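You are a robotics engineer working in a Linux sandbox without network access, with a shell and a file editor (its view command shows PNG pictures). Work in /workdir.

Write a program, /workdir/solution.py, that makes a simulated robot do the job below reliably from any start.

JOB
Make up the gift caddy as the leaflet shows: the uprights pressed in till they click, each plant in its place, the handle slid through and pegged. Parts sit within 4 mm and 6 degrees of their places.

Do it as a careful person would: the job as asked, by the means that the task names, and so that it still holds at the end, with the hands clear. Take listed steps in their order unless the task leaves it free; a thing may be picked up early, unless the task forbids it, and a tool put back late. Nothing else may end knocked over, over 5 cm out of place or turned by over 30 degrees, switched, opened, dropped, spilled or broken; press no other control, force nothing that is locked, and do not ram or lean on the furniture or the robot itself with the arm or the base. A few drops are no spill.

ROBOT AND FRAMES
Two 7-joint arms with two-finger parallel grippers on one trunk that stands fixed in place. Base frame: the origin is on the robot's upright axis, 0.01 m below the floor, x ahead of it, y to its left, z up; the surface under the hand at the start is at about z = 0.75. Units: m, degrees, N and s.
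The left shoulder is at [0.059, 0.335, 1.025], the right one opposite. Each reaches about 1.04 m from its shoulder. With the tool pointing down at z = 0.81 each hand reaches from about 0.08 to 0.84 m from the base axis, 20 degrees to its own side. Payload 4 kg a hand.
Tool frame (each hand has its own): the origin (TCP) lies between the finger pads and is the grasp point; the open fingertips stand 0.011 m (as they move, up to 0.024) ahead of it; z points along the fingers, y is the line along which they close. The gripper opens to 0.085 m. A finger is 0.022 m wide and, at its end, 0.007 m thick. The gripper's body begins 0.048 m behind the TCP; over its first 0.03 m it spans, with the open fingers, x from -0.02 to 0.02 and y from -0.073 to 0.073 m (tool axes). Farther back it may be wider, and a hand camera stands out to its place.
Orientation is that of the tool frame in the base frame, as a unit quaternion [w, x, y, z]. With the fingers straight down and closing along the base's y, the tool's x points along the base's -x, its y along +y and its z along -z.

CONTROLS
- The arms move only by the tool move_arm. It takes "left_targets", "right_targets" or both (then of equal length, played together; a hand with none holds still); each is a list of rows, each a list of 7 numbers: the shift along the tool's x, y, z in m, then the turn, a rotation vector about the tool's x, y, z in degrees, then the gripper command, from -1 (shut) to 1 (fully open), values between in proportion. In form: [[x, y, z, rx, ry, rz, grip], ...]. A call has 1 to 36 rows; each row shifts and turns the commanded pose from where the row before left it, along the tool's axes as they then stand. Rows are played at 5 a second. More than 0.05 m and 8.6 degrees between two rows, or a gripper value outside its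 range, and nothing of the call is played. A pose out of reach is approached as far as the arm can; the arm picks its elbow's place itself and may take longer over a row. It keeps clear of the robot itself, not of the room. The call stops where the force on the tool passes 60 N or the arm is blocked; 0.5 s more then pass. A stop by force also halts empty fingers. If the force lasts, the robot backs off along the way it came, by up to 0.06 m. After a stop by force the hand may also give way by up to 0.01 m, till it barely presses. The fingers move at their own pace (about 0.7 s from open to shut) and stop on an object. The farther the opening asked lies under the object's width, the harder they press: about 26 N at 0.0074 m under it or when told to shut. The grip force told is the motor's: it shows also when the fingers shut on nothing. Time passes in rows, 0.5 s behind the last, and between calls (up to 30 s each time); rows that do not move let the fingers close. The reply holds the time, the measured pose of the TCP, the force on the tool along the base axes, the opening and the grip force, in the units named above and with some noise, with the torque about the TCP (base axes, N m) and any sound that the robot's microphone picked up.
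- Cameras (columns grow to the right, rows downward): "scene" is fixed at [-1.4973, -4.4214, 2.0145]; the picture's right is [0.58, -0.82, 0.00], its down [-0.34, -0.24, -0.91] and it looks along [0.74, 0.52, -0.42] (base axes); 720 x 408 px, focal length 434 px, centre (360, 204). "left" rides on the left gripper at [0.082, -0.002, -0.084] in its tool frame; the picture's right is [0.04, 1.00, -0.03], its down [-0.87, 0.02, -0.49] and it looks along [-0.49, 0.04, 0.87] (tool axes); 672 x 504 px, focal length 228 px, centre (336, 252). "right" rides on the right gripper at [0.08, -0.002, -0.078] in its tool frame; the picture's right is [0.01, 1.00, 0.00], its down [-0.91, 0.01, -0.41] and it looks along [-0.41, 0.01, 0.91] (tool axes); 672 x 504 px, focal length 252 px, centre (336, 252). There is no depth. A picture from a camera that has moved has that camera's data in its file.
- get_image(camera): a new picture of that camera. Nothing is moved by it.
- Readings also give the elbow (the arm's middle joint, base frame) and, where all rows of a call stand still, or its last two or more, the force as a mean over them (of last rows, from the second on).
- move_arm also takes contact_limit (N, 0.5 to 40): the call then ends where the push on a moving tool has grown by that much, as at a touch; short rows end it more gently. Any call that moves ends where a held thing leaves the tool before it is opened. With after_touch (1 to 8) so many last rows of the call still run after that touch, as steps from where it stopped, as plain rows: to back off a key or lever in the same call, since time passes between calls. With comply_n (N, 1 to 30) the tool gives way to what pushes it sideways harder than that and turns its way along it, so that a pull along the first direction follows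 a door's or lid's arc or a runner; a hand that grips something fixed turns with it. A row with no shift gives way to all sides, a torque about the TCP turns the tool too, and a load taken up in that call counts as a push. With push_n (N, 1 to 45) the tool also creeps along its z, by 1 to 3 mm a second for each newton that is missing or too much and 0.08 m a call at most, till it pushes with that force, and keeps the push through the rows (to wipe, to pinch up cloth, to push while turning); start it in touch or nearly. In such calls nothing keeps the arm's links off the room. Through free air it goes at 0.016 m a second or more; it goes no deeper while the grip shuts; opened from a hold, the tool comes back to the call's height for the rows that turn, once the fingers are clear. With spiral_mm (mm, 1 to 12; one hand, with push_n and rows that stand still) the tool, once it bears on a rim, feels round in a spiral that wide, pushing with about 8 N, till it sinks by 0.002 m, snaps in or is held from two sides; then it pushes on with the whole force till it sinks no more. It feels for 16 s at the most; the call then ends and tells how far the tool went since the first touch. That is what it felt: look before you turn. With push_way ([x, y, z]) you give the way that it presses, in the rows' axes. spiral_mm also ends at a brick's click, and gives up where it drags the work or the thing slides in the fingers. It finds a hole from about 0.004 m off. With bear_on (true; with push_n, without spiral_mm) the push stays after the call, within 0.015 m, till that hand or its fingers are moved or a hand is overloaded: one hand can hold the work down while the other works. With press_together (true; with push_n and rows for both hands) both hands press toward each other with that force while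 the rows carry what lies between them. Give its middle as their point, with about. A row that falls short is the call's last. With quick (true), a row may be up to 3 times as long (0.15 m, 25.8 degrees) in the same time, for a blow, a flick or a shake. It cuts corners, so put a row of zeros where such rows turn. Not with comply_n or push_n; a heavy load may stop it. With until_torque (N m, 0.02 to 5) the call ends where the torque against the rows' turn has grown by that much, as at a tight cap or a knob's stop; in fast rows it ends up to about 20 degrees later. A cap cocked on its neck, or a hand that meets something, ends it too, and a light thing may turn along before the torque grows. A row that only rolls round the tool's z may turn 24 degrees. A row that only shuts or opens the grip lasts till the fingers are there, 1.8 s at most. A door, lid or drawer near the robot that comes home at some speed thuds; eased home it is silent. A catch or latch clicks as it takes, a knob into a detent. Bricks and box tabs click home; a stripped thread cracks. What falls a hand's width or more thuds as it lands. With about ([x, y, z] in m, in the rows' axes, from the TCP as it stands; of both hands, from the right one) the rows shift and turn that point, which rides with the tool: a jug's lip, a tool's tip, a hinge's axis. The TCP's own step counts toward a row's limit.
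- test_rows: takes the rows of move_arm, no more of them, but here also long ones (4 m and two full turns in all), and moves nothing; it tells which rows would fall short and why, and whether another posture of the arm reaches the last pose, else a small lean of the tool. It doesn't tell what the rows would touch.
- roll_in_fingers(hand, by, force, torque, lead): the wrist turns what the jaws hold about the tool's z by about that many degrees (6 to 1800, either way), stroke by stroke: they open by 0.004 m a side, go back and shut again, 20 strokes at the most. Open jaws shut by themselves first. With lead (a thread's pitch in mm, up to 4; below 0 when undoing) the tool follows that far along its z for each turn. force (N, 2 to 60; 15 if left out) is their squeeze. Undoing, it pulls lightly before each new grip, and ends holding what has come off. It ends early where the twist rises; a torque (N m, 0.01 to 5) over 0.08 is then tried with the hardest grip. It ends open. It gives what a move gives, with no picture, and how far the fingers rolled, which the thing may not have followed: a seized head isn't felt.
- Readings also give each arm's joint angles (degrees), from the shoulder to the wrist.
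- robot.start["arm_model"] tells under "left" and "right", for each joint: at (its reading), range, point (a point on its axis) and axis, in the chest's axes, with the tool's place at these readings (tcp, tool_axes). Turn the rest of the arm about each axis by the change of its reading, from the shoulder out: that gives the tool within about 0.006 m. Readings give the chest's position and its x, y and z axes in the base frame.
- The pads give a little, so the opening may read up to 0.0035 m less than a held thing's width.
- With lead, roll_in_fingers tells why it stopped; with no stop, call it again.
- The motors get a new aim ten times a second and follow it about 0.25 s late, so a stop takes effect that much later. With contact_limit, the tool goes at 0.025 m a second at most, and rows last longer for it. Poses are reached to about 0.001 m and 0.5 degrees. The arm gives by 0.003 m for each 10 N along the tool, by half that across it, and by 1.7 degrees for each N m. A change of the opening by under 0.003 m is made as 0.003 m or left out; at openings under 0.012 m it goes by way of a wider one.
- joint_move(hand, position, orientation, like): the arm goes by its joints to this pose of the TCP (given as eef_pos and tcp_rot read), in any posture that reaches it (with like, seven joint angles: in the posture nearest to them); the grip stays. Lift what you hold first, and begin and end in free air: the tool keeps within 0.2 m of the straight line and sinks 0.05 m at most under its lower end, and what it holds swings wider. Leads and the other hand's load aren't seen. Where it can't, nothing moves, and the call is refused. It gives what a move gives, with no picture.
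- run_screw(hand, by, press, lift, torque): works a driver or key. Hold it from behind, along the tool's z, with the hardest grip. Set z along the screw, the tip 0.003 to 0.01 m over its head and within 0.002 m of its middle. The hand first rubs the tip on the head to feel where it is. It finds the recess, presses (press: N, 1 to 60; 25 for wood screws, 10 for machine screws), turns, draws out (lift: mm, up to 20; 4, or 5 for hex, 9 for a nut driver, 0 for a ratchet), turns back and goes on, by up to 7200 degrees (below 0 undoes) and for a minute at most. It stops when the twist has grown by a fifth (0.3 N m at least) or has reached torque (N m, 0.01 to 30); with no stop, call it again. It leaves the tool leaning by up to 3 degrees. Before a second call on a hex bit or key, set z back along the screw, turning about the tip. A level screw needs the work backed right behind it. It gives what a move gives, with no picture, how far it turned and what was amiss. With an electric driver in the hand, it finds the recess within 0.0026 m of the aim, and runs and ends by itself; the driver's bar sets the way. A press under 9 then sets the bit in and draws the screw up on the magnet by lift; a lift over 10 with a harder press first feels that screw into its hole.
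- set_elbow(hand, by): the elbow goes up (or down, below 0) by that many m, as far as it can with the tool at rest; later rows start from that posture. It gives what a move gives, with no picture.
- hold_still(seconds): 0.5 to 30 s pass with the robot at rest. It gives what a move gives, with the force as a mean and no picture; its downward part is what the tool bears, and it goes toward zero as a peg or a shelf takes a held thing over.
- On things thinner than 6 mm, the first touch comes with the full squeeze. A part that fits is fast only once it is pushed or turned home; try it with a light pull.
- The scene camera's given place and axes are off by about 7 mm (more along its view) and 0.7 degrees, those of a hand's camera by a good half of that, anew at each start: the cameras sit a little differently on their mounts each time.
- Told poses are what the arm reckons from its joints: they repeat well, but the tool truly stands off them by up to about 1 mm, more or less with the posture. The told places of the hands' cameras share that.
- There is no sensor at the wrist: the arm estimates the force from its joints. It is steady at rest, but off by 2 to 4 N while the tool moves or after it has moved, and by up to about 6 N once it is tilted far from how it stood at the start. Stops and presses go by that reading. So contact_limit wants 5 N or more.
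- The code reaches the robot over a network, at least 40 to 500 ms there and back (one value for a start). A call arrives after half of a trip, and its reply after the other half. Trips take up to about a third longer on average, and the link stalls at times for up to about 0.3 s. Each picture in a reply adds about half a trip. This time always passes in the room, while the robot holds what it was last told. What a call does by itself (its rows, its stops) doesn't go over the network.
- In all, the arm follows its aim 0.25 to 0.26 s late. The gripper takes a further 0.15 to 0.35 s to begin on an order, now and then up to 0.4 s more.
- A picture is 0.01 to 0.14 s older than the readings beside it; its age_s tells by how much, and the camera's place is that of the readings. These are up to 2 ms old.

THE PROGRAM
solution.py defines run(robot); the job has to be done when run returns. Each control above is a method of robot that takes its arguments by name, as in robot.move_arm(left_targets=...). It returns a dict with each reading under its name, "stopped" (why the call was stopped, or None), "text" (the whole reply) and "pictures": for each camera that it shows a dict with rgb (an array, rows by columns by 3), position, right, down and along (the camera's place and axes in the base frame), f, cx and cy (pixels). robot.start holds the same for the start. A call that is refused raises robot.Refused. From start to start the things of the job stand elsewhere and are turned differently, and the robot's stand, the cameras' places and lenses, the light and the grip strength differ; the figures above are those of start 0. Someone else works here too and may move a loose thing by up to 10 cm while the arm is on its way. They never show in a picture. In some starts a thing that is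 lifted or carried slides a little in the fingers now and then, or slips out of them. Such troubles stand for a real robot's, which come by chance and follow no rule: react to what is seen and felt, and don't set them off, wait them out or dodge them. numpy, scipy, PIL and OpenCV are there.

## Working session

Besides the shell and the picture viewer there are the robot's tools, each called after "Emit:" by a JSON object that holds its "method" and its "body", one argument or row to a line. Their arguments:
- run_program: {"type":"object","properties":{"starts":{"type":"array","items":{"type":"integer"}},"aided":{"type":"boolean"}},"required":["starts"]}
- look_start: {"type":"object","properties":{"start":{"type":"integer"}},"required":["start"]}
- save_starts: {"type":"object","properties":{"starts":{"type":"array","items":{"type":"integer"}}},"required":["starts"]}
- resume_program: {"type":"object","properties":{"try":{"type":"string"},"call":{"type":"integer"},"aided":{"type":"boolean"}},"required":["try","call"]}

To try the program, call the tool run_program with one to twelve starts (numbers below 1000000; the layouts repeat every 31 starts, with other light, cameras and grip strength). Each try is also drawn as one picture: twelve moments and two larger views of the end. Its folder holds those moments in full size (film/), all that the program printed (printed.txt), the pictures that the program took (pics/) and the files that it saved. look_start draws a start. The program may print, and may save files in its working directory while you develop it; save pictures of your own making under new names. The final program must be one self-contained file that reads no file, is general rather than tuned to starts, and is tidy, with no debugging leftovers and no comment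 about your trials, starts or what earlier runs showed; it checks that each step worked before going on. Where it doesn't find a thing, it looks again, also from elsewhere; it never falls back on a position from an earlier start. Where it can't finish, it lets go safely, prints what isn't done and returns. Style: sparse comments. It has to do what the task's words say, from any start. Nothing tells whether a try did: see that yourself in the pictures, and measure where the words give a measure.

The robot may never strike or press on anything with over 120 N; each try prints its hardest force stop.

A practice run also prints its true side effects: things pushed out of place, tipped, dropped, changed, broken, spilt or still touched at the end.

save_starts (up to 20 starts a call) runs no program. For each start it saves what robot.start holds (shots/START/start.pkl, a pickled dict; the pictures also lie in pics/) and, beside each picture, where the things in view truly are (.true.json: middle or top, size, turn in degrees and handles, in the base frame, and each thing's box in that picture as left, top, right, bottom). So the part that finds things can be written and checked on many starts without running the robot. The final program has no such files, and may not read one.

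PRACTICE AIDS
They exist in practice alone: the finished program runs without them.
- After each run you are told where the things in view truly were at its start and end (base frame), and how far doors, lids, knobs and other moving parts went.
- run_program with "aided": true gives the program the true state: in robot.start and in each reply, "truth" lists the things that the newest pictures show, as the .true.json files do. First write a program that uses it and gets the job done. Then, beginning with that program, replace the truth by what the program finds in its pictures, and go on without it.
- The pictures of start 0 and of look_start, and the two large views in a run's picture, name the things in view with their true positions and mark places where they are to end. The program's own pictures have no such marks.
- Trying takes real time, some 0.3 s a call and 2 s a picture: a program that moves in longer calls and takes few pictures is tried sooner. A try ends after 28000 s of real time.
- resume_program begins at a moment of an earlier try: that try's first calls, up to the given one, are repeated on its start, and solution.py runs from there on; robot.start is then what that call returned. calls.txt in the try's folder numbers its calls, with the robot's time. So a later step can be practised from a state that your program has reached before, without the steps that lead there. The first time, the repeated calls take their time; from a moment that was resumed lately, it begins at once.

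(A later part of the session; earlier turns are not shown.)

```bash
cd /workdir/dev; cat p1_geom.py p2_vision.py
```

```text
"""Makes up the gift caddy: uprights, plants, handle bar and pegs."""
import itertools
from contextlib import suppress
from copy import copy
from functools import cached_property, lru_cache

import cv2
import numpy as np
from numpy.linalg import inv
from scipy import ndimage
from scipy.sparse.csgraph import dijkstra
from scipy.spatial import Delaunay
from scipy.spatial.transform import Rotation

HANDS = ("left", "right")
SIDE = {"left": 1, "right": -1}
OTHER = {"left": "right", "right": "left"}
X, Y, Z = np.eye(3)
OPEN = 0.085


# ---------------------------------------------------------------- geometry

def unit(v):
    v = np.asarray(v, float)
    return v / (np.linalg.norm(v, axis=-1, keepdims=True) + 1e-12)


def dist(a, b=0.0):
    return float(np.linalg.norm(np.subtract(a, b)))


def turn(axis, degrees):
    return Rotation.from_rotvec(np.multiply(axis, degrees), degrees=True).as_matrix()


def rotvec(R):
    return Rotation.from_matrix(R).as_rotvec(degrees=True)


def frame(p=(0, 0, 0), R=np.eye(3)):
    T = np.eye(4)
    T[:3, :3], T[:3, 3] = R, p
    return T


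def carry(T, points):
    return np.asarray(points) @ T[:3, :3].T + T[:3, 3]


def shifted(T, by):
    return T + np.einsum("...i,j->...ij", np.pad(by, [(0, 0)] * (np.ndim(by) - 1) + [(0, 1)]), (0, 0, 0, 1))


def heading(v):
    return float(np.degrees(np.arctan2(v[1], v[0])))


def level(degrees):
    return turn(Z, degrees)[:, 0]


def angle(a, b):
    return np.degrees(np.arccos(np.clip(np.sum(unit(a) * unit(b), -1), -1, 1)))


def swing(a, b):
    """The least rotation that takes direction a to b."""
    axis = np.cross(a, b)
    return turn(unit(axis) if dist(axis) > 1e-9 else unit(np.cross(a, (0.3, 0.5, 0.8))), angle(a, b))


def tool_down(yaw, pitch=0.0):
    return turn(Z, yaw) @ turn(Y, -pitch) @ np.diag([-1.0, 1.0, -1.0])


class Solid:
    """A union of rounded boxes and of drums (cylinders about their z)."""

    def __init__(self, centre, axes, half, radius, drum=None):
        self.centre, self.axes = np.reshape(centre, (-1, 3)), np.reshape(axes, (-1, 3, 3))
        self.half, self.radius = np.reshape(half, (-1, 3)), np.reshape(radius, -1)
        self.drum = np.zeros(len(self.radius), bool) if drum is None else np.reshape(drum, -1)

    def __add__(self, other):
        return Solid(*(np.concatenate([a, b]) for a, b in zip(vars(self).values(), vars(other).values())))

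    def at(self, T, scale=1.0):
        return Solid(carry(T, self.centre * scale), T[:3, :3] @ self.axes, self.half * scale, self.radius * scale, self.drum)

    def each(self):
        return zip(*vars(self).values())

    def distance(self, points, beyond=0.1):
        flat = np.reshape(points, (-1, 3))
        best = np.full(len(flat), beyond)
        for c, R, h, r, drum in self.each():
            span = np.abs(R) @ h + r + beyond
            near = np.flatnonzero(np.abs(flat[:, 2] - c[2]) < span[2])
            near = near[(np.abs(flat[near, 0] - c[0]) < span[0]) & (np.abs(flat[near, 1] - c[1]) < span[1])]
            q = np.abs((flat[near] - c) @ R)
            q = np.c_[np.hypot(q[:, 0], q[:, 1]), q[:, 2]] - h[1:] if drum else q - h
            d = np.sqrt((np.maximum(q, 0) ** 2).sum(1)) + np.minimum(q.max(1, initial=-1), 0) - r
            best[near] = np.minimum(best[near], d)
        return best.reshape(np.shape(points)[:-1])

    def hides(self, eye, points, pad=0.0):
        rays = np.reshape(points, (-1, 3)) - eye
        hidden = np.zeros(len(rays), bool)
        for c, R, h, r, drum in self.each() if len(rays) else ():
            o, d = (eye - c) @ R, rays @ R + 1e-12
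            a, b = (-h - r - pad - o) / d, (h + r + pad - o) / d
            enter, leave = np.minimum(a, b).max(1), np.maximum(a, b).min(1)
            hit = (enter < leave) & (enter > 0) & (enter < 1)
            if drum or not h[:2].any():
                t = np.clip(-(d[:, :2] @ o[:2]) / (d[:, :2] ** 2).sum(1), enter, np.minimum(leave, 1))
                hit &= np.linalg.norm(o[:2] + t[:, None] * d[:, :2], axis=1) < h[0] + r + pad
            hidden |= hit
        return hidden.reshape(np.shape(points)[:-1])

    def balls(self, step=0.012):
        """Points along the edges, each with its part's radius."""
        points, radii = [], []
        for c, R, h, r, drum in self.each():
            ticks = [np.linspace(-e, e, int(np.ceil(2 * e / max(step, 0.6 * r))) + 1) for e in h]
            grid = np.array(list(itertools.product(*ticks)))
            grid = grid[(np.abs(grid) >= h - 1e-9).sum(1) >= 2]
            if drum:
                grid[:, :2] = unit(grid[:, :2]) * h[0]
            points.append(grid @ R.T + c)
            radii.append(np.full(len(grid), r))
        return np.concatenate(points), np.concatenate(radii)


NOTHING = Solid([], [], [], [])


def box(low, high, radius=0.0):
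    low, high = np.array(low, float), np.array(high, float)
    return Solid((low + high) / 2, np.eye(3), np.abs(high - low) / 2, radius)


def rod(a, b, radius):
    return Solid(np.add(a, b) / 2, swing(Z, np.subtract(b, a)), (0, 0, dist(a, b) / 2), radius)


def drum(radius, low, high):
    return Solid((0, 0, (low + high) / 2), np.eye(3), (radius, radius, (high - low) / 2), 0.0, True)


def union(solids):
    return sum(solids, NOTHING)


# ---------------------------------------------------------------- the robot's shape and reach

def fingertip(width):
    return float(np.interp(width, [0, 0.03, 0.05, 0.064, 0.075, 0.085], [0.024, 0.0235, 0.021, 0.018, 0.015, 0.011]))


@lru_cache(None)
def fingers(mm):
    w, tip = mm / 2000, fingertip(mm / 1000)
    joint = np.array([np.interp(mm, [0, 30, 64, 85], v) for v in
                      ([0.054, 0.058, 0.062, 0.064], [-0.062, -0.070, -0.082, -0.090])])
    parts = [box((-0.02, -0.031, -0.095), (0.02, 0.031, -0.048))]
    for s in (1, -1):
        def link(a, b, half_x, half_y):
            a, b = np.array([0, s * a[0], a[1]]), np.array([0, s * b[0], b[1]])
            z = unit(b - a)
            return Solid((a + b) / 2, np.c_[X, np.cross(z, X), z], (half_x, half_y, dist(a, b) / 2 + 0.006), 0.0)
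        parts += [box((-0.011, s * w, tip - 0.006), (0.011, s * (w + 0.0075), tip)),
                  box((-0.011, s * w, tip - 0.04), (0.011, s * (w + 0.012), tip - 0.006)),
                  link((w + 0.024, tip - 0.049), joint, 0.0135, 0.007),
                  link((w + 0.009, tip - 0.044), (0.0127, -0.083), 0.0195, 0.006)]
    return union(parts)


HAND_BODY = rod((0, 0, -0.122), (0, 0, -0.27), 0.039)
HAND_FITTINGS = (box((0.07, -0.014, -0.11), (0.092, 0.014, -0.086), 0.01) + rod((0.04, 0, -0.12), (0.07, 0, -0.11), 0.01)
                 + box((0.04, -0.036, -0.158), (0.068, 0.036, -0.138), 0.011) + drum(0.043, -0.11, -0.079))


@lru_cache(None)
def hand_balls(mm, step=0.012):
    return (fingers(mm) + HAND_BODY + HAND_FITTINGS + rod((0, 0, -0.3), (0, 0, -0.32), 0.056)).balls(step)


def hand_solid(width):
    return fingers(round(width * 1000)) + HAND_BODY


UPPER_ARM, FOREARM, WRIST_TO_TCP = 0.420, 0.3135, 0.3095
JOINT_LOW = np.array([-175, -126, -175, 12, -175, -117, -175.0])
JOINT_HIGH = np.array([175, 126, 175, 145, 175, 117, 175.0])
FLANGE = np.diag([-1.0, -1.0, 1.0])


def zyz(a, b, c):
    angles = np.radians(np.broadcast_arrays(a, b, c))
    (ca, cb, cc), (sa, sb, sc) = np.cos(angles), np.sin(angles)
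    return np.stack([ca * cb * cc - sa * sc, -ca * cb * sc - sa * cc, ca * sb, sa * cb * cc + ca * sc, ca * cc - sa * cb * sc, sa * sb,
                     -sb * cc, sb * sc, cb], -1).reshape(ca.shape + (3, 3))


def zyz_angles(R, branch):
    a = np.arctan2(branch * R[..., 1, 2], branch * R[..., 0, 2])
    c = np.arctan2(branch * R[..., 2, 1], -branch * R[..., 2, 0])
    return np.degrees(a), branch * np.degrees(np.arccos(np.clip(R[..., 2, 2], -1, 1))), np.degrees(c)


class Chain:
    """An arm as a ball shoulder, an elbow and a ball wrist. A style is (elbow swivel, wrist branch)."""
    STYLES = np.array(list(itertools.product((-35, -20, -5, 10, 25, 40, 55, 70), (1, -1))), float)

    def __init__(self, side, shoulder):
        self.side, self.shoulder = side, shoulder

    def forward(self, q):
        """Tool poses, elbows and wrists."""
        q, s = np.moveaxis(np.asarray(q, float), -1, 0), self.side
        upper = zyz(-s * q[0], q[1], s * q[2])
        fore = upper @ zyz(0.0, q[3], 0.0)
        R = fore @ zyz(s * q[4], q[5], s * q[6]) @ FLANGE
        elbow = self.shoulder + UPPER_ARM * upper[..., 2]
        wrist = elbow + FOREARM * fore[..., 2]
        T = np.zeros(R.shape[:-2] + (4, 4))
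        T[..., :3, :3], T[..., :3, 3], T[..., 3, 3] = R, wrist + WRIST_TO_TCP * R[..., 2], 1
        return T, elbow, wrist

    def inverse(self, T, style):
        """Joint angles; the elbow's is zero where the pose is out of reach."""
        reach = T[..., :3, 3] - WRIST_TO_TCP * T[..., :3, 2] - self.shoulder
        d = np.clip(np.linalg.norm(reach, axis=-1, keepdims=True), 0.12, UPPER_ARM + FOREARM - 1e-6)
        u, swivel = unit(reach), np.radians(style[..., :1])
        up = unit(Z - u * u[..., 2:])
        out = np.cos(swivel) * up + np.sin(swivel) * self.side * np.cross(up, u)
        along = (UPPER_ARM ** 2 - FOREARM ** 2 + d ** 2) / (2 * d)
        z = (u * along + out * np.sqrt(np.maximum(UPPER_ARM ** 2 - along ** 2, 0))) / UPPER_ARM
        y = np.cross(out, u)
        upper = np.stack([np.cross(y, z), y, z], -1)
        j4 = np.degrees(np.arccos((d[..., 0] ** 2 - UPPER_ARM ** 2 - FOREARM ** 2) / (2 * UPPER_ARM * FOREARM)))
        j1, j2, j3 = zyz_angles(upper, 1)
        fore = upper @ zyz(0.0, j4, 0.0)
        j5, j6, j7 = zyz_angles(np.swapaxes(fore, -1, -2) @ T[..., :3, :3] @ FLANGE, style[..., 1])
        s = self.side
        return np.stack(np.broadcast_arrays(-s * j1, j2, s * j3, j4, s * j5, j6, s * j7), -1)

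    def ease(self, q):
        """1 for a posture well clear of the joints' ends and of lock-ups, below 0 for one that won't do."""
        room = (np.minimum(q - JOINT_LOW, JOINT_HIGH - q) - (10, 5, 10, 6, 10, 4, 10)) / (25, 20, 25, 20, 25, 12, 25)
        locks = (np.abs(q[..., [1, 5]]) - 10) / 14
        return np.minimum(np.minimum(room.min(-1), locks.min(-1)), 1.0)

    def styles(self, ways):
        """For each way (a row of poses) and each style: the joint angles along it, and what that stance is worth."""
        q = self.inverse(ways[:, None], self.STYLES[:, None])
        ease = self.ease(q).min(2)
        ease[np.abs(np.diff(q, axis=2)).max((2, 3), initial=0) > 60] = -1
        worth = ease - np.abs(self.STYLES[:, 0] - 10) / 120 - np.abs(q[:, :, 0, [0, 2, 4]]).sum(2) / 700
        return q, np.where(ease > 0, worth, -np.inf)

    def balls(self, elbow, wrist):
        t = np.linspace(0, 1, 7)[:, None]
        elbow, wrist = elbow[..., None, :], wrist[..., None, :]
        points = np.concatenate([wrist + t * (elbow - wrist), elbow + t[1:5] * (self.shoulder - elbow)], axis=-2)
        return points, np.full(11, 0.056)


def blend(A, B, step=0.04, degrees=7.0):
    """Poses on the straight way from A (left out) to B."""
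    spin = rotvec(A[:3, :3].T @ B[:3, :3])
    n = int(max(dist(A[:3, 3], B[:3, 3]) / step, dist(spin) / degrees)) + 1
    t = np.arange(1, n + 1)[:, None] / n
    poses = np.tile(np.eye(4), (n, 1, 1))
    poses[:, :3, :3] = A[:3, :3] @ Rotation.from_rotvec(t * spin, degrees=True).as_matrix()
    poses[:, :3, 3] = A[:3, 3] + t * (B[:3, 3] - A[:3, 3])
    return poses


# ---------------------------------------------------------------- pictures

class Lens:
    """What is learnt about a hand camera: the error of its mount, its colour cast and the bench's brightness."""

    def __init__(self):
        self.correction, self.cast = np.eye(4), np.zeros(3, np.float32)


def ramp(x, low, high):
    return np.clip((x - low) / (high - low), 0, 1).astype(np.float32)


def opened(image, size):
    """The image without its bright details under that size."""
    return cv2.morphologyEx(image, cv2.MORPH_OPEN, np.ones((size, size)))


def tones(rgb):
    """Redness and blueness against green, and brightness, all as logarithms."""
    c = np.log(rgb.astype(np.float32) + 4)
    return np.stack([c[..., 0] - c[..., 1], c[..., 2] - c[..., 1], c.mean(-1)], -1)


class View:
    """A picture with its camera. `blind` is what of the robot may stand in its way, `focus` the place it was taken for."""

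    def __init__(self, lens, picture, told, tool, blind):
        self.lens, self.told, self.tool, self.blind, self.focus = lens, told, tool, blind, tool[:3, 3]
        self.rgb = np.asarray(picture["rgb"], np.uint8)
        self.f, self.centre = float(picture["f"]), np.array([picture["cx"], picture["cy"]]) - 0.5
        self.size = np.array(self.rgb.shape[1::-1])

    @property
    def camera(self):
        return self.told @ self.lens.correction

    @property
    def eye(self):
        return self.camera[:3, 3]

    def project(self, points):
        q = carry(inv(self.camera), points)
        return np.where(q[..., 2:] > 0.02, q[..., :2] / np.maximum(q[..., 2:], 0.02) * self.f + self.centre, -999.0)

    def rays(self, pixels):
        flat = (pixels - self.centre) / self.f
        return unit(np.concatenate([flat, np.ones_like(flat[..., :1])], -1)) @ self.camera[:3, :3].T

    def on_level(self, pixels, z):
        rays = self.rays(pixels)
        return self.eye + rays * (z - self.eye[2]) / np.minimum(rays[..., 2:], -1e-3)

    def framed(self, pixels, margin=3):
        return ((pixels > margin) & (pixels < self.size - 1 - margin)).all(-1)

    @cached_property
    def clear(self):
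        """1 where the robot is not in the picture."""
        u, v = np.meshgrid(*(np.arange(1.5, n, 4) for n in self.size))
        free = ~self.blind.hides(self.eye, self.on_level(np.stack([u, v], -1), 0.7), 0.002)
        return cv2.erode(cv2.resize(free.astype(np.float32), tuple(self.size)), np.ones((3, 3)))

    @cached_property
    def smooth(self):
        return cv2.GaussianBlur(self.rgb.astype(np.float32), (0, 0), 0.7)

    @cached_property
    def masks(self):
        """How much each pixel looks like each kind of stuff, from 0 to 1."""
        a, b, light = np.moveaxis(tones(self.smooth) - self.lens.cast, -1, 0)
        gloom = opened(light, 7)
        speckle = ramp(opened(-opened(-light, 9) - opened(light, 9), 9), 0.2, 0.34) * ramp(cv2.blur(light, (15, 15)), 0.05, -0.15)
        murk = gloom + 1.3 * (np.clip(b - a, 0.04, 0.3) - 0.28)  # shadows on the bench stay blue, pots are grey
        lit = ramp(light, -1.2, -0.9)
        red = ramp(a, 0.38, 0.55) * ramp(a - b, 0.25, 0.4) * lit
        wood = ramp(a - b, 0.1, 0.2) * ramp(a, -0.05, 0.03) * lit * (1 - red)
        green = ramp(-a, 0.06, 0.13) * ramp(-b, -0.03, 0.03) * ramp(gloom, -1.1, -0.8)
        bench = ramp(b - a, 0.08, 0.16) * ramp(b, -0.03, 0.03) * ramp(murk, -0.65, -0.4)
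        pale = ramp(np.hypot(a, b), 0.13, 0.08) * ramp(gloom, -0.4, -0.2)
        bloom = ramp(a, 0.15, 0.3) * ramp(b, -0.02, 0.1)
        plant = -opened(-np.max([ramp(murk, -0.45, -0.7) * (1 - wood) * (1 - green), red, bloom, speckle], 0), 5)
        return dict(red=red, wood=wood, green=green, bench=bench, other=1 - bench, pale=pale, plant=plant, paper=pale * ramp(light, 0.15, 0.35))


def sample(image, pixels):
    flat = np.reshape(pixels, (-1, 2)).astype(np.float32)
    maps = np.pad(flat, ((0, 1024 - len(flat) % 1024), (0, 0))).reshape(-1, 1024, 2)
    values = cv2.remap(image, maps, None, cv2.INTER_LINEAR).reshape((-1,) + image.shape[2:])
    return values[:len(flat)].reshape(np.shape(pixels)[:-1] + image.shape[2:])


def ground(low, high, step, z):
    """A grid of points on a level; x runs down its rows."""
    x, y = np.meshgrid(np.arange(low[0], high[0], step), np.arange(low[1], high[1], step), indexing="ij")
    return np.stack([x, y, np.full_like(x, z)], -1)


def crossing(eyes, rays):
    """The points nearest to bundles of rays (axis -2 runs over a bundle)."""
    across = np.eye(3) - rays[..., :, None] * rays[..., None, :]
    return np.linalg.solve(across.sum(-3) + 1e-9 * np.eye(3), (across @ eyes[..., None]).sum(-3))[..., 0]


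BENCH, WIDE, WALL = ((0.28, -0.85), (0.96, 0.58)), ((0.24, -0.95), (1.04, 0.75)), 1.04


def balance(views, table):
    """Finds each camera's cast from the palest things, and its brightness from the bench."""
    for lens in dict.fromkeys(v.lens for v in views):
        own = [v for v in views if v.lens is lens]
        pixels = np.concatenate([cv2.blur(v.rgb, (3, 3))[::4, ::4].reshape(-1, 3) for v in own])
        pale = tones(pixels[pixels.max(1) < 250])
        pale = pale[pale[:, 2] > np.percentile(pale[:, 2], 93)]
        grid = ground((0.42, -0.65), (0.8, 0.4), 0.01, table)
        bench = np.concatenate([sample(v.rgb, v.project(grid))[sample(v.clear, v.project(grid)) > 0.9] for v in own])
        bench = tones(bench) - np.median(pale, 0) * (1, 1, 0)
        blue = bench[:, 1] - bench[:, 0] >= np.percentile(bench[:, 1] - bench[:, 0], 55)
        lens.cast = np.r_[np.median(pale, 0)[:2], np.median(bench[blue, 2])].astype(np.float32)
```

```bash
cd /workdir/dev && cat p2b_parts.py
```

```text
# ---------------------------------------------------------------- the kit's shapes, at their nominal size

def edge(p, q, m, n, crease, step):
    """Samples of an edge: point, tangent, both faces' normals, and whether it shows even as a mere crease."""
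    count, span = max(int(dist(p, q) / step) + 1, min(int(dist(p, q) / step * 2.5), 8)), np.subtract(q, p)
    return [np.r_[p + span * t, unit(span), m, n, crease] for t in (np.arange(count) + 0.5) / count]


def loft(ring_a, ring_b, ends=(True, True), sides=True, creases=False, step=0.005):
    """The edges between two polygons. Seen from ring_b's side they run anticlockwise round a body, clockwise round a hole."""
    a, b = np.array(ring_a, float), np.array(ring_b, float)
    axis, walls = unit(b.mean(0) - a.mean(0)), unit(np.cross(np.roll(a, -1, 0) - a, b - a))
    rows = []
    for i in range(len(a)):
        rows += edge(a[i - 1], a[i], walls[i - 1], -axis, False, step) * ends[0]
        rows += edge(b[i - 1], b[i], walls[i - 1], axis, creases, step) * ends[1]
        rows += edge(a[i], b[i], walls[i - 1], walls[i], False, step) * sides
    return np.array(rows)


def oblong(a, b, centre=(0, 0)):
    return np.array([(-a, -b), (a, -b), (a, b), (-a, b)]) + centre


def circle(radius, centre=(0, 0), count=24):
    t = np.arange(count) * 2 * np.pi / count
    return np.c_[np.cos(t), np.sin(t)] * radius * (1 + 3.3 / count ** 2) + centre


def prism(polygon, low, high, axis=2, **options):
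    rings = [np.roll(np.c_[polygon, np.full(len(polygon), v)], axis + 1, 1) for v in (low, high)]
    return loft(*rings, **options)


class Shape:
    """`cover` is what of the solid is surely opaque, `core` are points well inside it, `turns` leave it the same
    and `rests` are the ways to set it down."""

    def __init__(self, name, stuff, solid, outline, cover=None, core=(), turns=(np.eye(3),), grips=(), rests=(np.eye(4),)):
        self.name, self.stuff, self.solid, self.outline = name, stuff, solid, np.concatenate(outline)
        self.cover, self.core, self.rests = cover or solid, np.array(core), rests
        self.grips = sorted(grips, key=lambda grip: grip.cost)
        self.turns, self.round = np.array([frame(R=R) for R in turns]), len(turns) > 4
        corners = solid.balls()[0] if len(solid.radius) else np.zeros((1, 3))
        self.middle, self.size = (corners.max(0) + corners.min(0)) / 2, np.ptp(corners, axis=0)


class Grip:
    """The pads close along `across` on `spot`, and their tips reach `past` it. The tool leans about that line."""

    def __init__(self, spot, across, towards, lean, width, past, cost=0.0):
        self.spot, self.towards, self.lean, self.width, self.past = np.array(spot), towards, lean, width, past
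        self.axes = turn(across, lean) @ np.c_[np.cross(across, towards), across, towards]
        self.cost = cost + abs(lean) / 60

    def pose(self, scale):
        """The tool in the thing's frame."""
        return frame(self.spot * scale + (self.past - fingertip(self.width * scale)) * self.axes[:, 2], self.axes)


def shallow(spot, across, towards, lean, width, depth, cost):
    """A grip on something flat: the fingertips' leading corners go `depth` past the spot."""
    x = turn(across, lean) @ np.cross(across, towards)
    aside = 0.011 * (x * np.sign(x @ towards) if abs(lean) > 40 else abs(x @ towards) * np.array(towards))
    return Grip(np.add(spot, np.multiply(depth, towards)) - aside, across, towards, lean, width, 0.0, cost)


def bar_grips(*spots):
    return [shallow((x, 0, 0), s * across, towards, lean, width, depth, cost) for x in spots
            for across, towards, width, depth, cost in ((Y, -Z, 0.016, 0.007, 0.0), (Z, Y, 0.02, 0.0055, 1.0))
            for s in (1, -1) for lean in leans(0, 12, 24, 36)]


def leans(*sizes):
    return sorted({s * size for size in sizes for s in (1, -1)})


def spins(count):
    return [turn(Z, k * 360 / count) for k in range(count)]


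CADDY_TOP, POT_FLOOR, SLOT_X, SLOT_FLOOR = 0.040, 0.006, 0.1133, 0.0055
POT_X, POT_Y = 0.068, 0.044
UPRIGHT_TOP, WINDOW_Z, IN_HOLDER = 0.188, 0.160, 0.004
BAR_END, BAR_HOLE = 0.154, 0.133
PIN, PEG_TOP = 0.0267, 0.0432
WALLS = dict(ends=(False, False), step=0.0018)
RIM = dict(ends=(False, True), sides=False, creases=True)

CADDY = Shape(
    "caddy", "green", box((-0.128, -0.082, 0), (0.128, 0.082, CADDY_TOP)),
    [prism(oblong(0.128, 0.082), 0, CADDY_TOP, ends=(False, True), creases=True, step=0.007)]
    + [prism(circle(0.02635, (x, y))[::-1], 0, CADDY_TOP, step=0.01, **RIM) for x in (-POT_X, 0, POT_X) for y in (-POT_Y, POT_Y)]
    + [prism(oblong(0.0063, 0.0285, (x, 0))[::-1], 0, CADDY_TOP, **RIM) for x in (-SLOT_X, SLOT_X)],
    core=list(itertools.product((-0.12, -0.1, -0.034, 0.034, 0.1, 0.12), (-0.074, 0.074), (0.037,))), turns=spins(2))
UPRIGHT = Shape(
    "upright", "wood", box((-0.006, -0.028, 0), (0.006, 0.028, 0.171)) + box((-0.006, -0.019, 0.171), (0.006, 0.019, UPRIGHT_TOP)),
    [prism([(-0.028, 0), (0.028, 0), (0.028, 0.171), (0.014, UPRIGHT_TOP), (-0.014, UPRIGHT_TOP), (-0.028, 0.171)],
           -0.006, 0.006, 0, step=0.004),
     prism(oblong(0.0085, 0.0105, (0, WINDOW_Z))[::-1], -0.006, 0.006, 0, sides=False, step=0.003)],
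    union([box((-0.006, -0.028, 0), (0.006, 0.028, 0.1495)), box((-0.006, -0.014, 0.1705), (0.006, 0.014, UPRIGHT_TOP))]
          + [box((-0.006, s * 0.0085, 0.1495), (0.006, s * 0.028, 0.171)) for s in (1, -1)]),
    list(itertools.product((0,), (-0.018, 0.018), np.arange(0.05, 0.18, 0.02))), spins(2),
    [Grip((0, 0, 0.168), X, -Z, lean, 0.012, 0.024) for lean in leans(0, 12, 24, 36, 50)]
    + [Grip((0, 0, 0.156), Y, -Z, lean, 0.056, 0.016, 0.4) for lean in leans(0, 12, 24, 36)]
    + [shallow((0, 0, 0.15), s * Y, X, s * lean, 0.056, 0.004, 0.5) for s in (1, -1) for lean in (25, 41, 53, 65)]
    + [shallow((0, 0, z), s * Y, X, lean, 0.056, 0.004, 1.5) for z in (0.06, 0.094, 0.13) for s in (1, -1) for lean in leans(0, 25)],
    [frame(), frame((0.094, 0, 0.006), turn(Y, -90))])
BAR = Shape(
    "handle", "wood", box((-BAR_END, -0.008, -0.01), (BAR_END, 0.008, 0.01)),
    [prism(oblong(0.008, 0.01), -BAR_END, BAR_END, 0, step=0.004)]
    + [prism(circle(0.00355, (x, 0), 12)[::-s], -s * 0.01, s * 0.01, **RIM) for x in (-BAR_HOLE, BAR_HOLE) for s in (1, -1)],
    None, np.outer(np.linspace(-0.145, 0.145, 16), X), spins(2) + [turn(X, 180), turn(Y, 180)],
    bar_grips(-0.141), [frame(0.01 * Z), frame(0.008 * Z, turn(X, 90))])
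PEG = Shape(
    "peg", "red", drum(0.008, PIN, PEG_TOP) + drum(0.0028, 0, PIN),
    [prism(circle(0.008), PIN + 0.001, PEG_TOP - 0.001, **WALLS), prism(circle(0.0028), 0.0015, PIN, **WALLS),
     prism(circle(0.0076), PIN + 0.0004, PEG_TOP - 0.0004, sides=False),
     prism(circle(0.0023, count=16), 0.0004, PIN, ends=(True, False), sides=False)],
    drum(0.0072, PIN + 0.0005, PEG_TOP - 0.0005) + drum(0.002, 0.001, PIN), np.c_[circle(0.003, count=4), np.full(4, 0.035)], spins(24),
    [shallow((x, 0, 0.035), Y, -Z, lean, 0.016, 0.0045, abs(x) * 50) for x in (-0.003, 0, 0.003) for lean in leans(0, 12, 24, 35, 45, 58)]
    + [shallow((0, 0, 0.036), s * Y, X, s * lean, 0.016, 0.005, 0.5 if lean > 40 else 2.0)
       for s in (1, -1) for lean in (-25, 0, 25, 45, 58, 70)],
    [frame(), frame((0.02, 0, 0.008), turn(Y, -90))])
POT = loft(np.c_[circle(0.02025), np.zeros(24)], np.c_[circle(0.027), np.full(24, 0.052)], ends=(True, False), step=0.004)
POT_RINGS = np.array([(x, y, z) for z, r, n in ((0.002, 0.014, 8), (0.052, 0.021, 16), (0.1, 0.004, 4)) for x, y in circle(r, count=n)])
WHITE, PURPLE, RED = PLANTS = [
    Shape(name, "plant", drum(0.023, 0, 0.03) + drum(0.028, 0.03, top - 0.015) + drum(0.023, 0.1, top), [POT], drum(0.027, 0.055, top - 0.01),
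          [(x, y, z) for z, r in ((0.048, 0.017), (0.06, 0.012), (0.08, 0.006)) for x, y in circle(r, count=6)], spins(24),
          [Grip((0, 0, top - 0.04), Y, -Z, lean, 0.053, 0.02) for lean in leans(0, 12, 24, 36, 50)]
          + [Grip((0, 0, z), Y, -Z, lean, 0.053, 0.014, 0.5) for z in (0.044, 0.075) for lean in leans(65, 80, 110)]
          + [Grip((0, 0, 0.044), Y, -Z, lean, 0.053, 0.009, 0.5) for lean in leans(135)],
          [frame(), frame((0.06, 0, 0.0201), turn(Y, -83))])
    for name, top in (("white heather", 0.1335), ("purple heather", 0.139), ("red cyclamen", 0.1175))]
PADS = Shape("pads", "plant", NOTHING, [
    edge(np.multiply(p, (1, s, 1)), np.multiply(q, (1, s, 1)), np.multiply(m, (1, s, 1)), X, True, 0.0015)
    for s in (1, -1) for p, q, m in [((0.011, 0.0440, -0.025), (0.011, 0.0440, 0.004), Y),
                                     ((0.011, 0.04925, -0.025), (0.011, 0.04925, -0.004), -Y),
                                     ((0.011, 0.0452, -0.0268), (0.011, 0.0482, -0.0268), Z),
                                     ((-0.011, 0.0426, -0.02), (-0.011, 0.0426, 0.005), -Y),
                                     ((-0.006, 0.0426, 0.0104), (0.006, 0.0426, 0.0104), Z)]])
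LEAN = turn(Y, 29.5)
SHEET = prism(oblong(0.21, 0.146, (0, 0.146)), 0, 0.002, 0, step=0.01)
SHEET[:, :12] = (SHEET[:, :12].reshape(-1, 3) @ LEAN.T).reshape(-1, 12)
LEAFLET = Shape("leaflet", "paper", box((0, -0.213, -0.004), (0.006, 0.213, 0.298)).at(frame(R=LEAN)), [SHEET], NOTHING)


class Thing:
    def __init__(self, shape, pose, scale=1.0):
        self.shape, self.pose, self.scale = shape, pose, scale

    @property
    def middle(self):
        return self.point(*self.shape.middle)

    @property
    def solid(self):
        return self.shape.solid.at(self.pose, self.scale)

    def near(self, point, radius):
        """The same thing with only that part of its outline."""
        shape = copy(self.shape)
        shape.outline = shape.outline[np.linalg.norm(carry(self.pose, shape.outline[:, :3] * self.scale) - point, axis=1) < radius]
        return Thing(shape, self.pose, self.scale)

    def point(self, *local):
        return carry(self.pose, np.multiply(local, self.scale))

    def like(self, pose):
        """That one of its like sides whose axes are nearest to the pose's."""
        sides = self.pose @ self.shape.turns
        return sides[(sides[:, :3, :3] * pose[:3, :3]).sum((1, 2)).argmax()]


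# ---------------------------------------------------------------- finding things

def hull(views, stuff, points, cover=NOTHING):
    """Near 1 where the views agree on that stuff and none looks through to the bench."""
    flat = np.reshape(points, (-1, 3))
    yes, seen, solid = np.zeros(len(flat)), np.full(len(flat), 0.1), np.ones(len(flat))
    others = {"paper": ["bench"], "other": ["bench"], "bench": ["pale"], "wood": ["bench", "pale", "green"]}.get(stuff, ["bench", "pale"])
    for view in views:
        k = np.flatnonzero(solid > 0.05)
        pixels, masks = view.project(flat[k]), view.masks
        weight = sample(view.clear, pixels) * np.minimum(0.55 / np.linalg.norm(flat[k] - view.eye, axis=-1), 1) ** 2
        weight[weight > 0] *= ~cover.hides(view.eye, flat[k[weight > 0]], 0.004)
        behind = view.on_level(pixels, 0.74)[:, 0]
        weight *= behind < WALL if stuff == "wood" else 1  # the brick wall looks like wood
        solid[k] *= 1 - 0.6 * weight * sample(np.max([masks[o] for o in others], 0) * (1 - masks[stuff]), pixels)
        weight *= behind > 0.21 if stuff == "plant" else 1  # and the robot's stand is as dark as a pot
        yes[k] += weight * sample(masks[stuff], pixels)
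        seen[k] += weight
    return (solid * np.minimum(1.3 * yes / seen, 1)).astype(np.float32).reshape(np.shape(points)[:-1])


def search(views, stuff, solid, levels, table, yaws=(0,), count=1, apart=0.03, area=BENCH, cover=NOTHING, step=0.003):
    """Slides a solid over the bench; returns the best places as (score, pose)."""
    if count < 1:
        return []
    radius = (np.abs(solid.centre[:, :2]).sum(1) + np.linalg.norm(solid.half, axis=1) + solid.radius).max() + 0.02
    radius = np.ceil(radius / step) * step
    slices = [hull(views, stuff, ground(*area, step, table + z), cover) for z in levels]
    best, best_yaw = np.full(slices[0].shape, -1.0), np.zeros(slices[0].shape)
    for yaw in yaws:
        score = 0
        for z, seen in zip(levels, slices):
            d = solid.at(frame(R=turn(Z, yaw))).distance(ground((-radius,) * 2, (radius + step / 2,) * 2, step, z))
            inside, outside = d < 0.001, (d > 0.005) & (d < 0.015)
            score = score + cv2.filter2D(seen, -1, (inside / inside.sum() - outside / outside.sum()).astype(np.float32),
                                         borderType=cv2.BORDER_CONSTANT) / len(levels)
        best_yaw[score > best], best = yaw, np.maximum(best, score)
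    grid, found = ground(*area, step, table), []
    for _ in range(count):
        k = np.unravel_index(best.argmax(), best.shape)
        found.append((float(best[k]), frame(grid[k], turn(Z, best_yaw[k]))))
        best[np.linalg.norm(grid - grid[k], axis=-1) < apart] = -1
    return found


def tumble(views, shape, scale, blob, obstacles, cover, rng):
    """Turns and shifts a shape till it fills a blob of its stuff; returns the best poses as (score, pose)."""
    step, reach = (0.002 if shape is PEG else 0.004), shape.size * scale / 2 + 0.016
    low = blob.min(0) - 0.02
    grid = np.stack(np.meshgrid(*map(np.arange, low, blob.max(0) + 0.02, [step] * 3), indexing="ij"), -1)
    seen = np.where(obstacles.distance(grid) < 0, -0.5, hull(views, shape.stuff, grid, cover))
    cloud = rng.uniform(-reach, reach, (20000, 3))
    depth = shape.solid.at(frame(-shape.middle * scale), scale).distance(cloud)
    inside, stations = cloud[depth < 0], np.linspace(-0.5, 0.5, 100)[:, None] * shape.size.max() * scale
    probes = np.r_[inside[np.abs(inside[:, reach.argmax()] - stations).argmin(1)], cloud[(depth > 1.5 * step) & (depth < 4 * step)][:100]]

    def rate(at, R):
        cells = (probes @ R.as_matrix().swapaxes(1, 2) + at[:, None] - low) / step
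        filled = ndimage.map_coordinates(seen, np.moveaxis(cells, -1, 0), order=1)
        return filled[:, :100].mean(1) - filled[:, 100:].clip(0).mean(1)

    at, R = rng.choice(blob, 6000), Rotation.from_quat(rng.normal(size=(6000, 4)))
    best = np.argsort(-rate(at, R))[:16]
    for size in np.geomspace(1, 0.1, 24):
        parents, jolt = np.repeat(best, 60), size * rng.uniform(0, 1, (960, 1)) * (np.arange(960)[:, None] % 60 > 0)
        at = at[parents] + R[parents].apply(rng.normal(size=(960, 3)) * jolt * reach / 4)
        R = R[parents] * Rotation.from_rotvec(rng.normal(size=(960, 3)) * jolt * reach / reach.max() * 0.6)
        scores = rate(at, R)
        best = scores.reshape(16, 60).argmax(1) + np.arange(0, 960, 60)
    return [(scores[k], frame(at[k], R[k].as_matrix()) @ frame(-shape.middle * scale)) for k in best[np.argsort(-scores[best])[:4]]]


class Edges:
    """Where a view shows a thing's edges, searched within `reach` pixels of where they should be."""

    def __init__(self, view, thing, reach, cover=NOTHING):
        outline, T = thing.shape.outline, thing.pose
        points = carry(T, outline[:, :3] * thing.scale)
        tangent, m, n = (outline[:, k:k + 3] @ T[:3, :3].T for k in (3, 6, 9))
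        sight = unit(view.eye - points)
        facing = np.stack([(m * sight).sum(1), (n * sight).sum(1)])
        keep = np.flatnonzero((facing.max(0) > 0) & ((facing.min(0) < 0) | (outline[:, 12] > 0))
                              & (np.abs((tangent * sight).sum(1)) < 0.97) & view.framed(view.project(points)))
        if thing.shape is not PADS:
            doubtful = keep[sample(view.clear, view.project(points[keep])) < 0.9]
            keep = np.setdiff1d(keep, doubtful[view.blind.hides(view.eye, points[doubtful], 0.0012)])
        outward = unit(m + n)[keep]
        keep = keep[~(cover + thing.shape.cover.at(T, thing.scale)).hides(view.eye, points[keep] + 0.0005 * outward)]
        pixels = view.project(points[keep])
        along = unit(view.project(points[keep] + 0.001 * tangent[keep]) - pixels)
        normal = along[:, ::-1] * (1, -1)
        body = np.where(outline[keep, 12:] > 0, m[keep], (m + n)[keep])
        normal *= np.sign((normal * (view.project(points[keep] + 0.0003 * body) - pixels)).sum(1, keepdims=True) + 1e-9)

        offsets = np.arange(-reach - 3, reach + 3.1, 0.5)
        spots = pixels[:, None] + offsets[:, None] * normal[:, None]
        strip = np.mean([sample(view.smooth, spots + t * along[:, None]) for t in (-1, 0, 1)], 0)
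        slope = np.linalg.norm(strip[:, 6:-4] - strip[:, 4:-6], axis=-1)
        slope = np.pad(slope, ((0, 0), (5, 5)))
        like = sample(view.masks[thing.shape.stuff], spots)
        inner, outer = np.roll(like, 5, 1), np.roll(like, -6, 1)
        peak = (slope >= np.roll(slope, 1, 1)) & (slope >= np.roll(slope, -1, 1)) & (np.abs(offsets) <= reach)
        score = peak * np.sqrt(slope) * (0.1 + inner) * (1.3 - outer) * np.exp(-(offsets / reach) ** 2)
        k, rows = score.argmax(1).clip(1, len(offsets) - 2), np.arange(len(keep))
        before, at, after = (slope[rows, k + d] for d in (-1, 0, 1))
        shift = offsets[k] + np.clip(0.25 * (after - before) / np.maximum(2 * at - before - after, 1e-6), -0.5, 0.5)
        good = (score[rows, k] > 0) & (at > 2.5) & view.framed(pixels + shift[:, None] * normal, 4)
        self.view, self.expected = view, len(keep)
        self.local, self.normal = outline[keep[good], :3], normal[good]
        self.target = ((pixels * normal).sum(1) + shift)[good]
        self.weight = np.minimum(at / 10, 1)[good] ** 0.5 * (0.4 + 0.6 * inner[rows, k][good])

    def misses(self, pose, scale):
        return (self.view.project(carry(pose, self.local * scale)) * self.normal).sum(1) - self.target


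def nudge(x):
    """A frame from a shift in mm and a turn in degrees."""
    return frame(np.multiply(x[:3], 0.001), turn(x[3:6], 1))


def solve(residuals, play, spread, start):
    """Robust least squares; `play` is how far each unknown may plausibly be from zero."""
    play = np.array(play, float) + 1e-9
    x = start / play
    for _ in range(5):
        r = residuals(x * play)
        J = np.stack([(residuals((x + 0.01 * e) * play) - r) / 0.01 for e in np.eye(len(x))], 1)
        w = 0.25 / (spread ** 2 + r ** 2)
        H = J.T @ (J * w[:, None]) + np.eye(len(x))
        x = x - np.linalg.solve(H, J.T @ (w * r) + x)
    return x * play


ON_BENCH = (20, 20, 0.2, 0.05, 0.05, 10)


def fit(views, thing, play=ON_BENCH, reaches=(8, 4, 2), cover=NOTHING, axes=None, stretch=0.0):
    """Moves the thing onto its edges in the views. Returns the share of its outline that was found there."""
    first, scale = thing.pose, thing.scale
    axes = frame(first[:3, 3]) if axes is None else axes

    def pose(x):
        return axes @ nudge(x) @ inv(axes) @ first

    x = np.zeros(7)
    for reach in reaches:
        edges = [Edges(view, thing, reach, cover) for view in views]
        if sum(len(e.local) for e in edges) < 8:
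            return 0.0
        x = solve(lambda x: np.concatenate([e.misses(pose(x), scale + x[6]) * e.weight for e in edges]), [*play, stretch], reach / 6, x)
        thing.pose, thing.scale = pose(x), scale + x[6]
    return agreement(edges, thing)


def agreement(edges, thing):
    return sum((np.abs(e.misses(thing.pose, thing.scale)) < 0.8).sum() for e in edges) / max(sum(e.expected for e in edges), 8)


def hole_by(bar, point):
    return bar.point(np.sign((point - bar.middle) @ bar.pose[:3, 0]) * BAR_HOLE, 0, 0.01)


def end_agreement(views, bar, cover, point):
    """How well the edges across the handle's end nearest to a point are where they should be."""
    end = bar.near(hole_by(bar, point), 0.05)
    end.shape.outline = end.shape.outline[np.abs(end.shape.outline[:, 3]) < 0.99]
    return agreement([Edges(view, end, 3, cover) for view in views], end)


def fit_bar(views, bar, cover, point):
    """Fits the handle, which may have slid lengthwise, by its end nearest to a point."""
    hole, tries = hole_by(bar, point), []
    for slide in leans(0, 0.003, 0.006, 0.009, 0.012, 0.015, 0.018):
        end = bar.near(hole, 0.05)
        end.pose = end.pose @ frame(slide * X)
        fit(views, end, (3, 1, 1, 0.2, 0.1, 0.1), (5, 3, 2), cover, frame(hole, bar.pose[:3, :3]))
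        tries.append((end_agreement(views, end, cover, point) - abs(slide) * 5, end.pose))
    quality, bar.pose = max(tries, key=lambda pair: pair[0])
    return quality


def in_sight(views, thing, cover):
    """Whether enough of the thing's outline should show to go by."""
    return sum(Edges(view, thing, 2, cover).expected for view in views) > (20 if thing.shape is PEG else 45)


def register(view, thing, cover):
    """Takes out what is left of a view's error near a thing whose place is known."""
    seen = copy(thing)
    middle = carry(thing.pose, thing.shape.outline[:, :3].mean(0) * thing.scale)
    if fit([view], seen, (1.2, 1.2, 1.2, 0.1, 0.1, 0.1), (7, 4, 2), cover, frame(middle)) > 0.4:
        view.told = thing.pose @ inv(seen.pose) @ view.told


def find_mount(views):
    """Shifts a camera till the open fingers are where it sees them."""
    view, ticks = views[0], np.arange(-0.015, 0.0151, 0.001)
    grey = cv2.GaussianBlur(np.median([v.smooth.mean(-1) for v in views], 0), (0, 0), 1.2)
    shifts = np.array(list(itertools.product(ticks[5:-5], ticks[5:-5], ticks)))
    contrast = 0
    for side in (1, -1):
        points = carry(view.tool, PADS.outline[:, :3] + side * 0.001 * PADS.outline[:, 6:9])
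        contrast += side * np.log(sample(grey, view.project(points - (shifts @ view.camera[:3, :3].T)[:, None])) + 4).sum(1)
    view.lens.correction = view.lens.correction @ frame(shifts[contrast.argmax()])


def settle(views, things, table, reaches):
    """Adjusts the cameras' mounts, the kit's size and the things on the bench together; returns the bench's height."""
    lenses = list(dict.fromkeys(v.lens for v in views))
    mounts, poses, scale = [lens.correction for lens in lenses], [t.pose for t in things], things[0].scale

    def apply(x):
        moves = x[2:].reshape(-1, 6)
        for lens, mount, move in zip(lenses, mounts, moves):
            lens.correction = mount @ nudge(move)
        for thing, pose, move in zip(things, poses, moves[len(lenses):]):
            thing.scale = scale + x[1]
            at = np.r_[pose[:2, 3], table + x[0] / 1000 + (pose[2, 3] - table) * thing.scale / scale]
            thing.pose = frame(at) @ nudge(move) @ frame(R=pose[:3, :3])

    def residuals(x):
        apply(x)
        return np.concatenate([e.misses(t.pose, t.scale) * e.weight for t, e in edges])

    play = [5, 0.03] + [3, 3, 3, 0.5, 0.5, 0.5] * len(lenses)
    play += [p for t in things for p in (5, 5, 0.1, *[1 if t.shape is UPRIGHT else 0.03] * 2, 3)]
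    x = np.zeros(len(play))
    for reach in reaches:
        edges = [(t, Edges(v, t, reach, union(o.solid for o in things if o is not t))) for t in things for v in views]
        edges += [(t, Edges(v, t, min(reach, 4))) for v in views for t in [Thing(PADS, v.tool)]]
        edges = [(t, e) for t, e in edges if len(e.local)]
        x = solve(residuals, play, reach / 6, x)
        apply(x)
    return table + x[0] / 1000
```

```bash
cd /workdir/dev && cat p3_arm.py
```

```text
# ---------------------------------------------------------------- the arms

class Trouble(Exception):
    """A step didn't go as planned."""


class NoWay(Trouble):
    """No free way to a pose was found."""


def note(*words):
    pass


class Arm:
    """`hold` is the held thing's pose in the tool, `grasp` the Grip on it, `haven` the last pose in free air,
    `bound` where the hand was last sent and `mishaps` where it had been sent when things went wrong."""

    def __init__(self, rig, name):
        self.rig, self.name = rig, name
        start = rig.reply
        axes = np.array(start["chest axes"], float).T
        self.shoulder = np.array(start["chest position"]) + axes @ np.array([0.059, 0.333 * SIDE[name], 0.0])
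        self.chain = Chain(SIDE[name], self.shoulder)
        self.aim = self.pose
        self.opening = float(np.clip(self.width, 0, OPEN))
        self.lens = Lens()
        self.mounts, self.mishaps, self.bound = [], [], self.pose
        self.held = self.hold = self.grasp = self.haven = None
        self.held_width = 0.0

    def reading(self, key):
        return self.rig.reply[f"{self.name}_{key}"]

    @property
    def pose(self):
        w, x, y, z = self.reading("tcp_rot")
        return frame(self.reading("eef_pos"), Rotation.from_quat([x, y, z, w]).as_matrix())

    @property
    def width(self):
        return float(self.reading("grip_width"))

    @property
    def force(self):
        return np.array(self.reading("contact_force"), float)

    @property
    def told_mount(self):
        mounts = np.array(self.mounts)
        return frame(mounts[:, :3, 3].mean(0), Rotation.from_matrix(mounts[:, :3, :3]).mean().as_matrix())

    @property
    def mount(self):
        return self.told_mount @ self.lens.correction

    @property
    def joints(self):
        return np.array(self.reading("joint angles"), float)

    @property
    def squeeze(self):
        return float(self.reading("grip_force"))

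    @property
    def empty(self):
        return self.squeeze < 6 or self.width < 0.6 * self.held_width

    @property
    def slid(self):
        return abs(self.width - self.held_width)

    def shyness(self, poses):
        """The cost of trying again what has gone wrong before."""
        return sum((1.5 * np.exp(-(((poses - T) * (2, 2, 2, 25)) ** 2).sum((1, 2))) for T in self.mishaps), np.zeros(len(poses)))

    def solid(self):
        T, elbow = self.pose, np.array(self.reading("elbow"))
        wrist = carry(T, (0, 0, -WRIST_TO_TCP))
        return ((hand_solid(self.width) + HAND_FITTINGS).at(T) + rod(wrist, elbow, 0.056)
                + rod(elbow, self.shoulder, 0.056) + rod(self.shoulder, self.shoulder - 0.3 * Z, 0.056))

    def rows(self, poses):
        """The rows, in the controller's steps of 0.1 mm and 0.1 degrees, and the pose at which they end."""
        rows, last = [], self.aim
        for T in poses:
            step = inv(last) @ T
            shift, spin = step[:3, 3].round(4), rotvec(step[:3, :3]).round(1)
            rows.append([float(v) for v in (*shift, *spin, 2 * self.opening / OPEN - 1)])
            last = last @ frame(shift, turn(spin, 1))
        return rows, last

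    def play(self, poses, loaded=False, **options):
        """Runs through the poses; returns why it stopped early, or None."""
        for i in range(0, len(poses), 36):
            rows, end = self.rows(poses[i:i + 36])
            reply = self.rig.call("move_arm", **{f"{self.name}_targets": rows}, **options)
            short = next((f"{k}: {v}" for k, v in reply.items() if "out of reach" in k), None)
            why = reply["stopped"] or short
            off = inv(end) @ self.pose
            if why or (not loaded and (dist(off[:3, 3]) > 0.003 or dist(rotvec(off[:3, :3])) > 1.5)):
                self.aim = self.pose
            else:
                self.aim = end @ frame(off[:3, 3] * 0.2 * (not loaded), turn(rotvec(off[:3, :3]), 0.2 * (not loaded)))
            self.rig.mind_loads()
            if why:
                return why
        return None

    def line(self, goal, step=0.04, degrees=7.0, **options):
        return self.play(blend(self.aim, goal, step, degrees), **options)

    def shift(self, by, step=0.04, **options):
        return self.line(shifted(self.aim, by), step, **options)

    def close_in(self, goal, tip, way):
        """Comes up to a pose along `way` in stages, taking out the arm's sideways lag at `tip` (tool frame)."""
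        why = self.line(shifted(goal, -0.015 * way), 0.02, 4.0)
        for step in (0.006, 0.005, 0.004):
            lag = carry(self.pose, tip) - carry(goal, tip)
            why = why or self.shift(step * way - 0.6 * (lag - way * (lag @ way)), 0.003, loaded=True)
        note("poise", (carry(self.pose, tip) - carry(goal, tip)) * 1000)
        return why

    def feel(self, goal, step):
        """Goes towards a pose till it meets something; a stop after which nothing pushes back doesn't count."""
        way, before = unit(goal[:3, 3] - self.aim[:3, 3]), self.force
        for _ in range(3):
            why = self.shift(way * ((goal - self.aim)[:3, 3] @ way), step, contact_limit=7, loaded=True)
            note("feel", bool(why), (goal - self.pose)[:3, 3] @ way * 1000, self.force - before)
            if not why or (before - self.force) @ way > 3.5 or (goal - self.pose)[:3, 3] @ way < 0.007:
                return

    def take(self, thing):
        self.held, self.hold, self.held_width = thing, inv(self.pose) @ thing.pose, self.width

    def balls(self, slide):
        """The hand and its load, which may have slid down by so much."""
        hand = hand_balls(round(self.width * 1000), 0.025)
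        if not self.held:
            return hand
        points, radii = self.held.shape.solid.at(self.hold, self.held.scale).balls(0.025)
        drops = np.outer(sorted({0, slide}), self.pose[2, :3])
        return np.vstack([hand[0], *(points - drop for drop in drops)]), np.r_[hand[1], np.tile(radii, len(drops))]

    def rest(self, rows=1, **options):
        return self.play([self.aim] * rows, **options)

    def grip(self, opening, **options):
        self.opening = float(np.clip(opening, 0, OPEN))
        self.rest(2, **options)
        return self.width

    def snug(self):
        """Closes step by step till the pads hold, short of their full force."""
        while self.opening > 0.025 and (self.squeeze < 11 or self.width - self.opening < 0.0035):
            self.grip(self.opening - 0.0055 if self.squeeze < 11 else self.width - 0.0066)

    def let_go(self, opening):
        self.held = None
        self.grip(max(opening, self.width + 0.006), loaded=True)

    def swing_to(self, goal, joints):
        """Goes by the joints; returns why it didn't get there, or None."""
        x, y, z, w = Rotation.from_matrix(goal[:3, :3]).as_quat()
        try:
            reply = self.rig.call("joint_move", hand=self.name, position=[float(v) for v in goal[:3, 3]],
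                                  orientation=[float(v) for v in (w, x, y, z)], like=[float(v) for v in joints])
        except self.rig.robot.Refused as refusal:
            return f"refused: {refusal}"
        off = inv(goal) @ self.pose
        arrived = not reply["stopped"] and dist(off[:3, 3]) < 0.004 and dist(rotvec(off[:3, :3])) < 2
        self.aim = goal if arrived else self.pose
        self.rig.mind_loads()
        return reply["stopped"]

    def snap(self):
        picture = self.rig.call("get_image", camera=self.name)["pictures"][self.name]
        return self.view_of(picture)

    def view_of(self, picture):
        U, _, V = np.linalg.svd(np.c_[picture["right"], picture["down"], picture["along"]])
        told = frame(picture["position"], U @ V)
        self.mounts.append(inv(self.pose) @ told)
        tool = told @ inv(self.told_mount)
        blind = hand_solid(self.width).at(tool) + self.rig.arms[OTHER[self.name]].solid()
        return View(self.lens, picture, told, tool, blind)


class Rig:
    def __init__(self, robot):
        self.robot, self.reply = robot, dict(robot.start)
        self.heard, self.popped = [], False
        self.arms = {hand: Arm(self, hand) for hand in HANDS}

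    @property
    def clicked(self):
        return any("snap" in sound or "click" in sound for sound in self.heard)

    def call(self, control, **arguments):
        reply = getattr(self.robot, control)(**arguments)
        self.reply.update(reply)
        for arm in self.arms.values():
            if arm.held:
                arm.held.pose = arm.pose @ arm.hold
        self.heard += [str(reply["heard"])] if reply.get("heard") else []
        self.popped |= "pop" in str(reply.get("heard"))
        return reply

    def mind_loads(self):
        for arm in self.arms.values():
            if arm.held and arm.empty:
                thing, arm.held = arm.held, None
                arm.rest(4, loaded=True)
                if arm.empty:
                    raise Trouble(f"the {thing.shape.name} slipped out of the fingers")
                arm.held = thing
```

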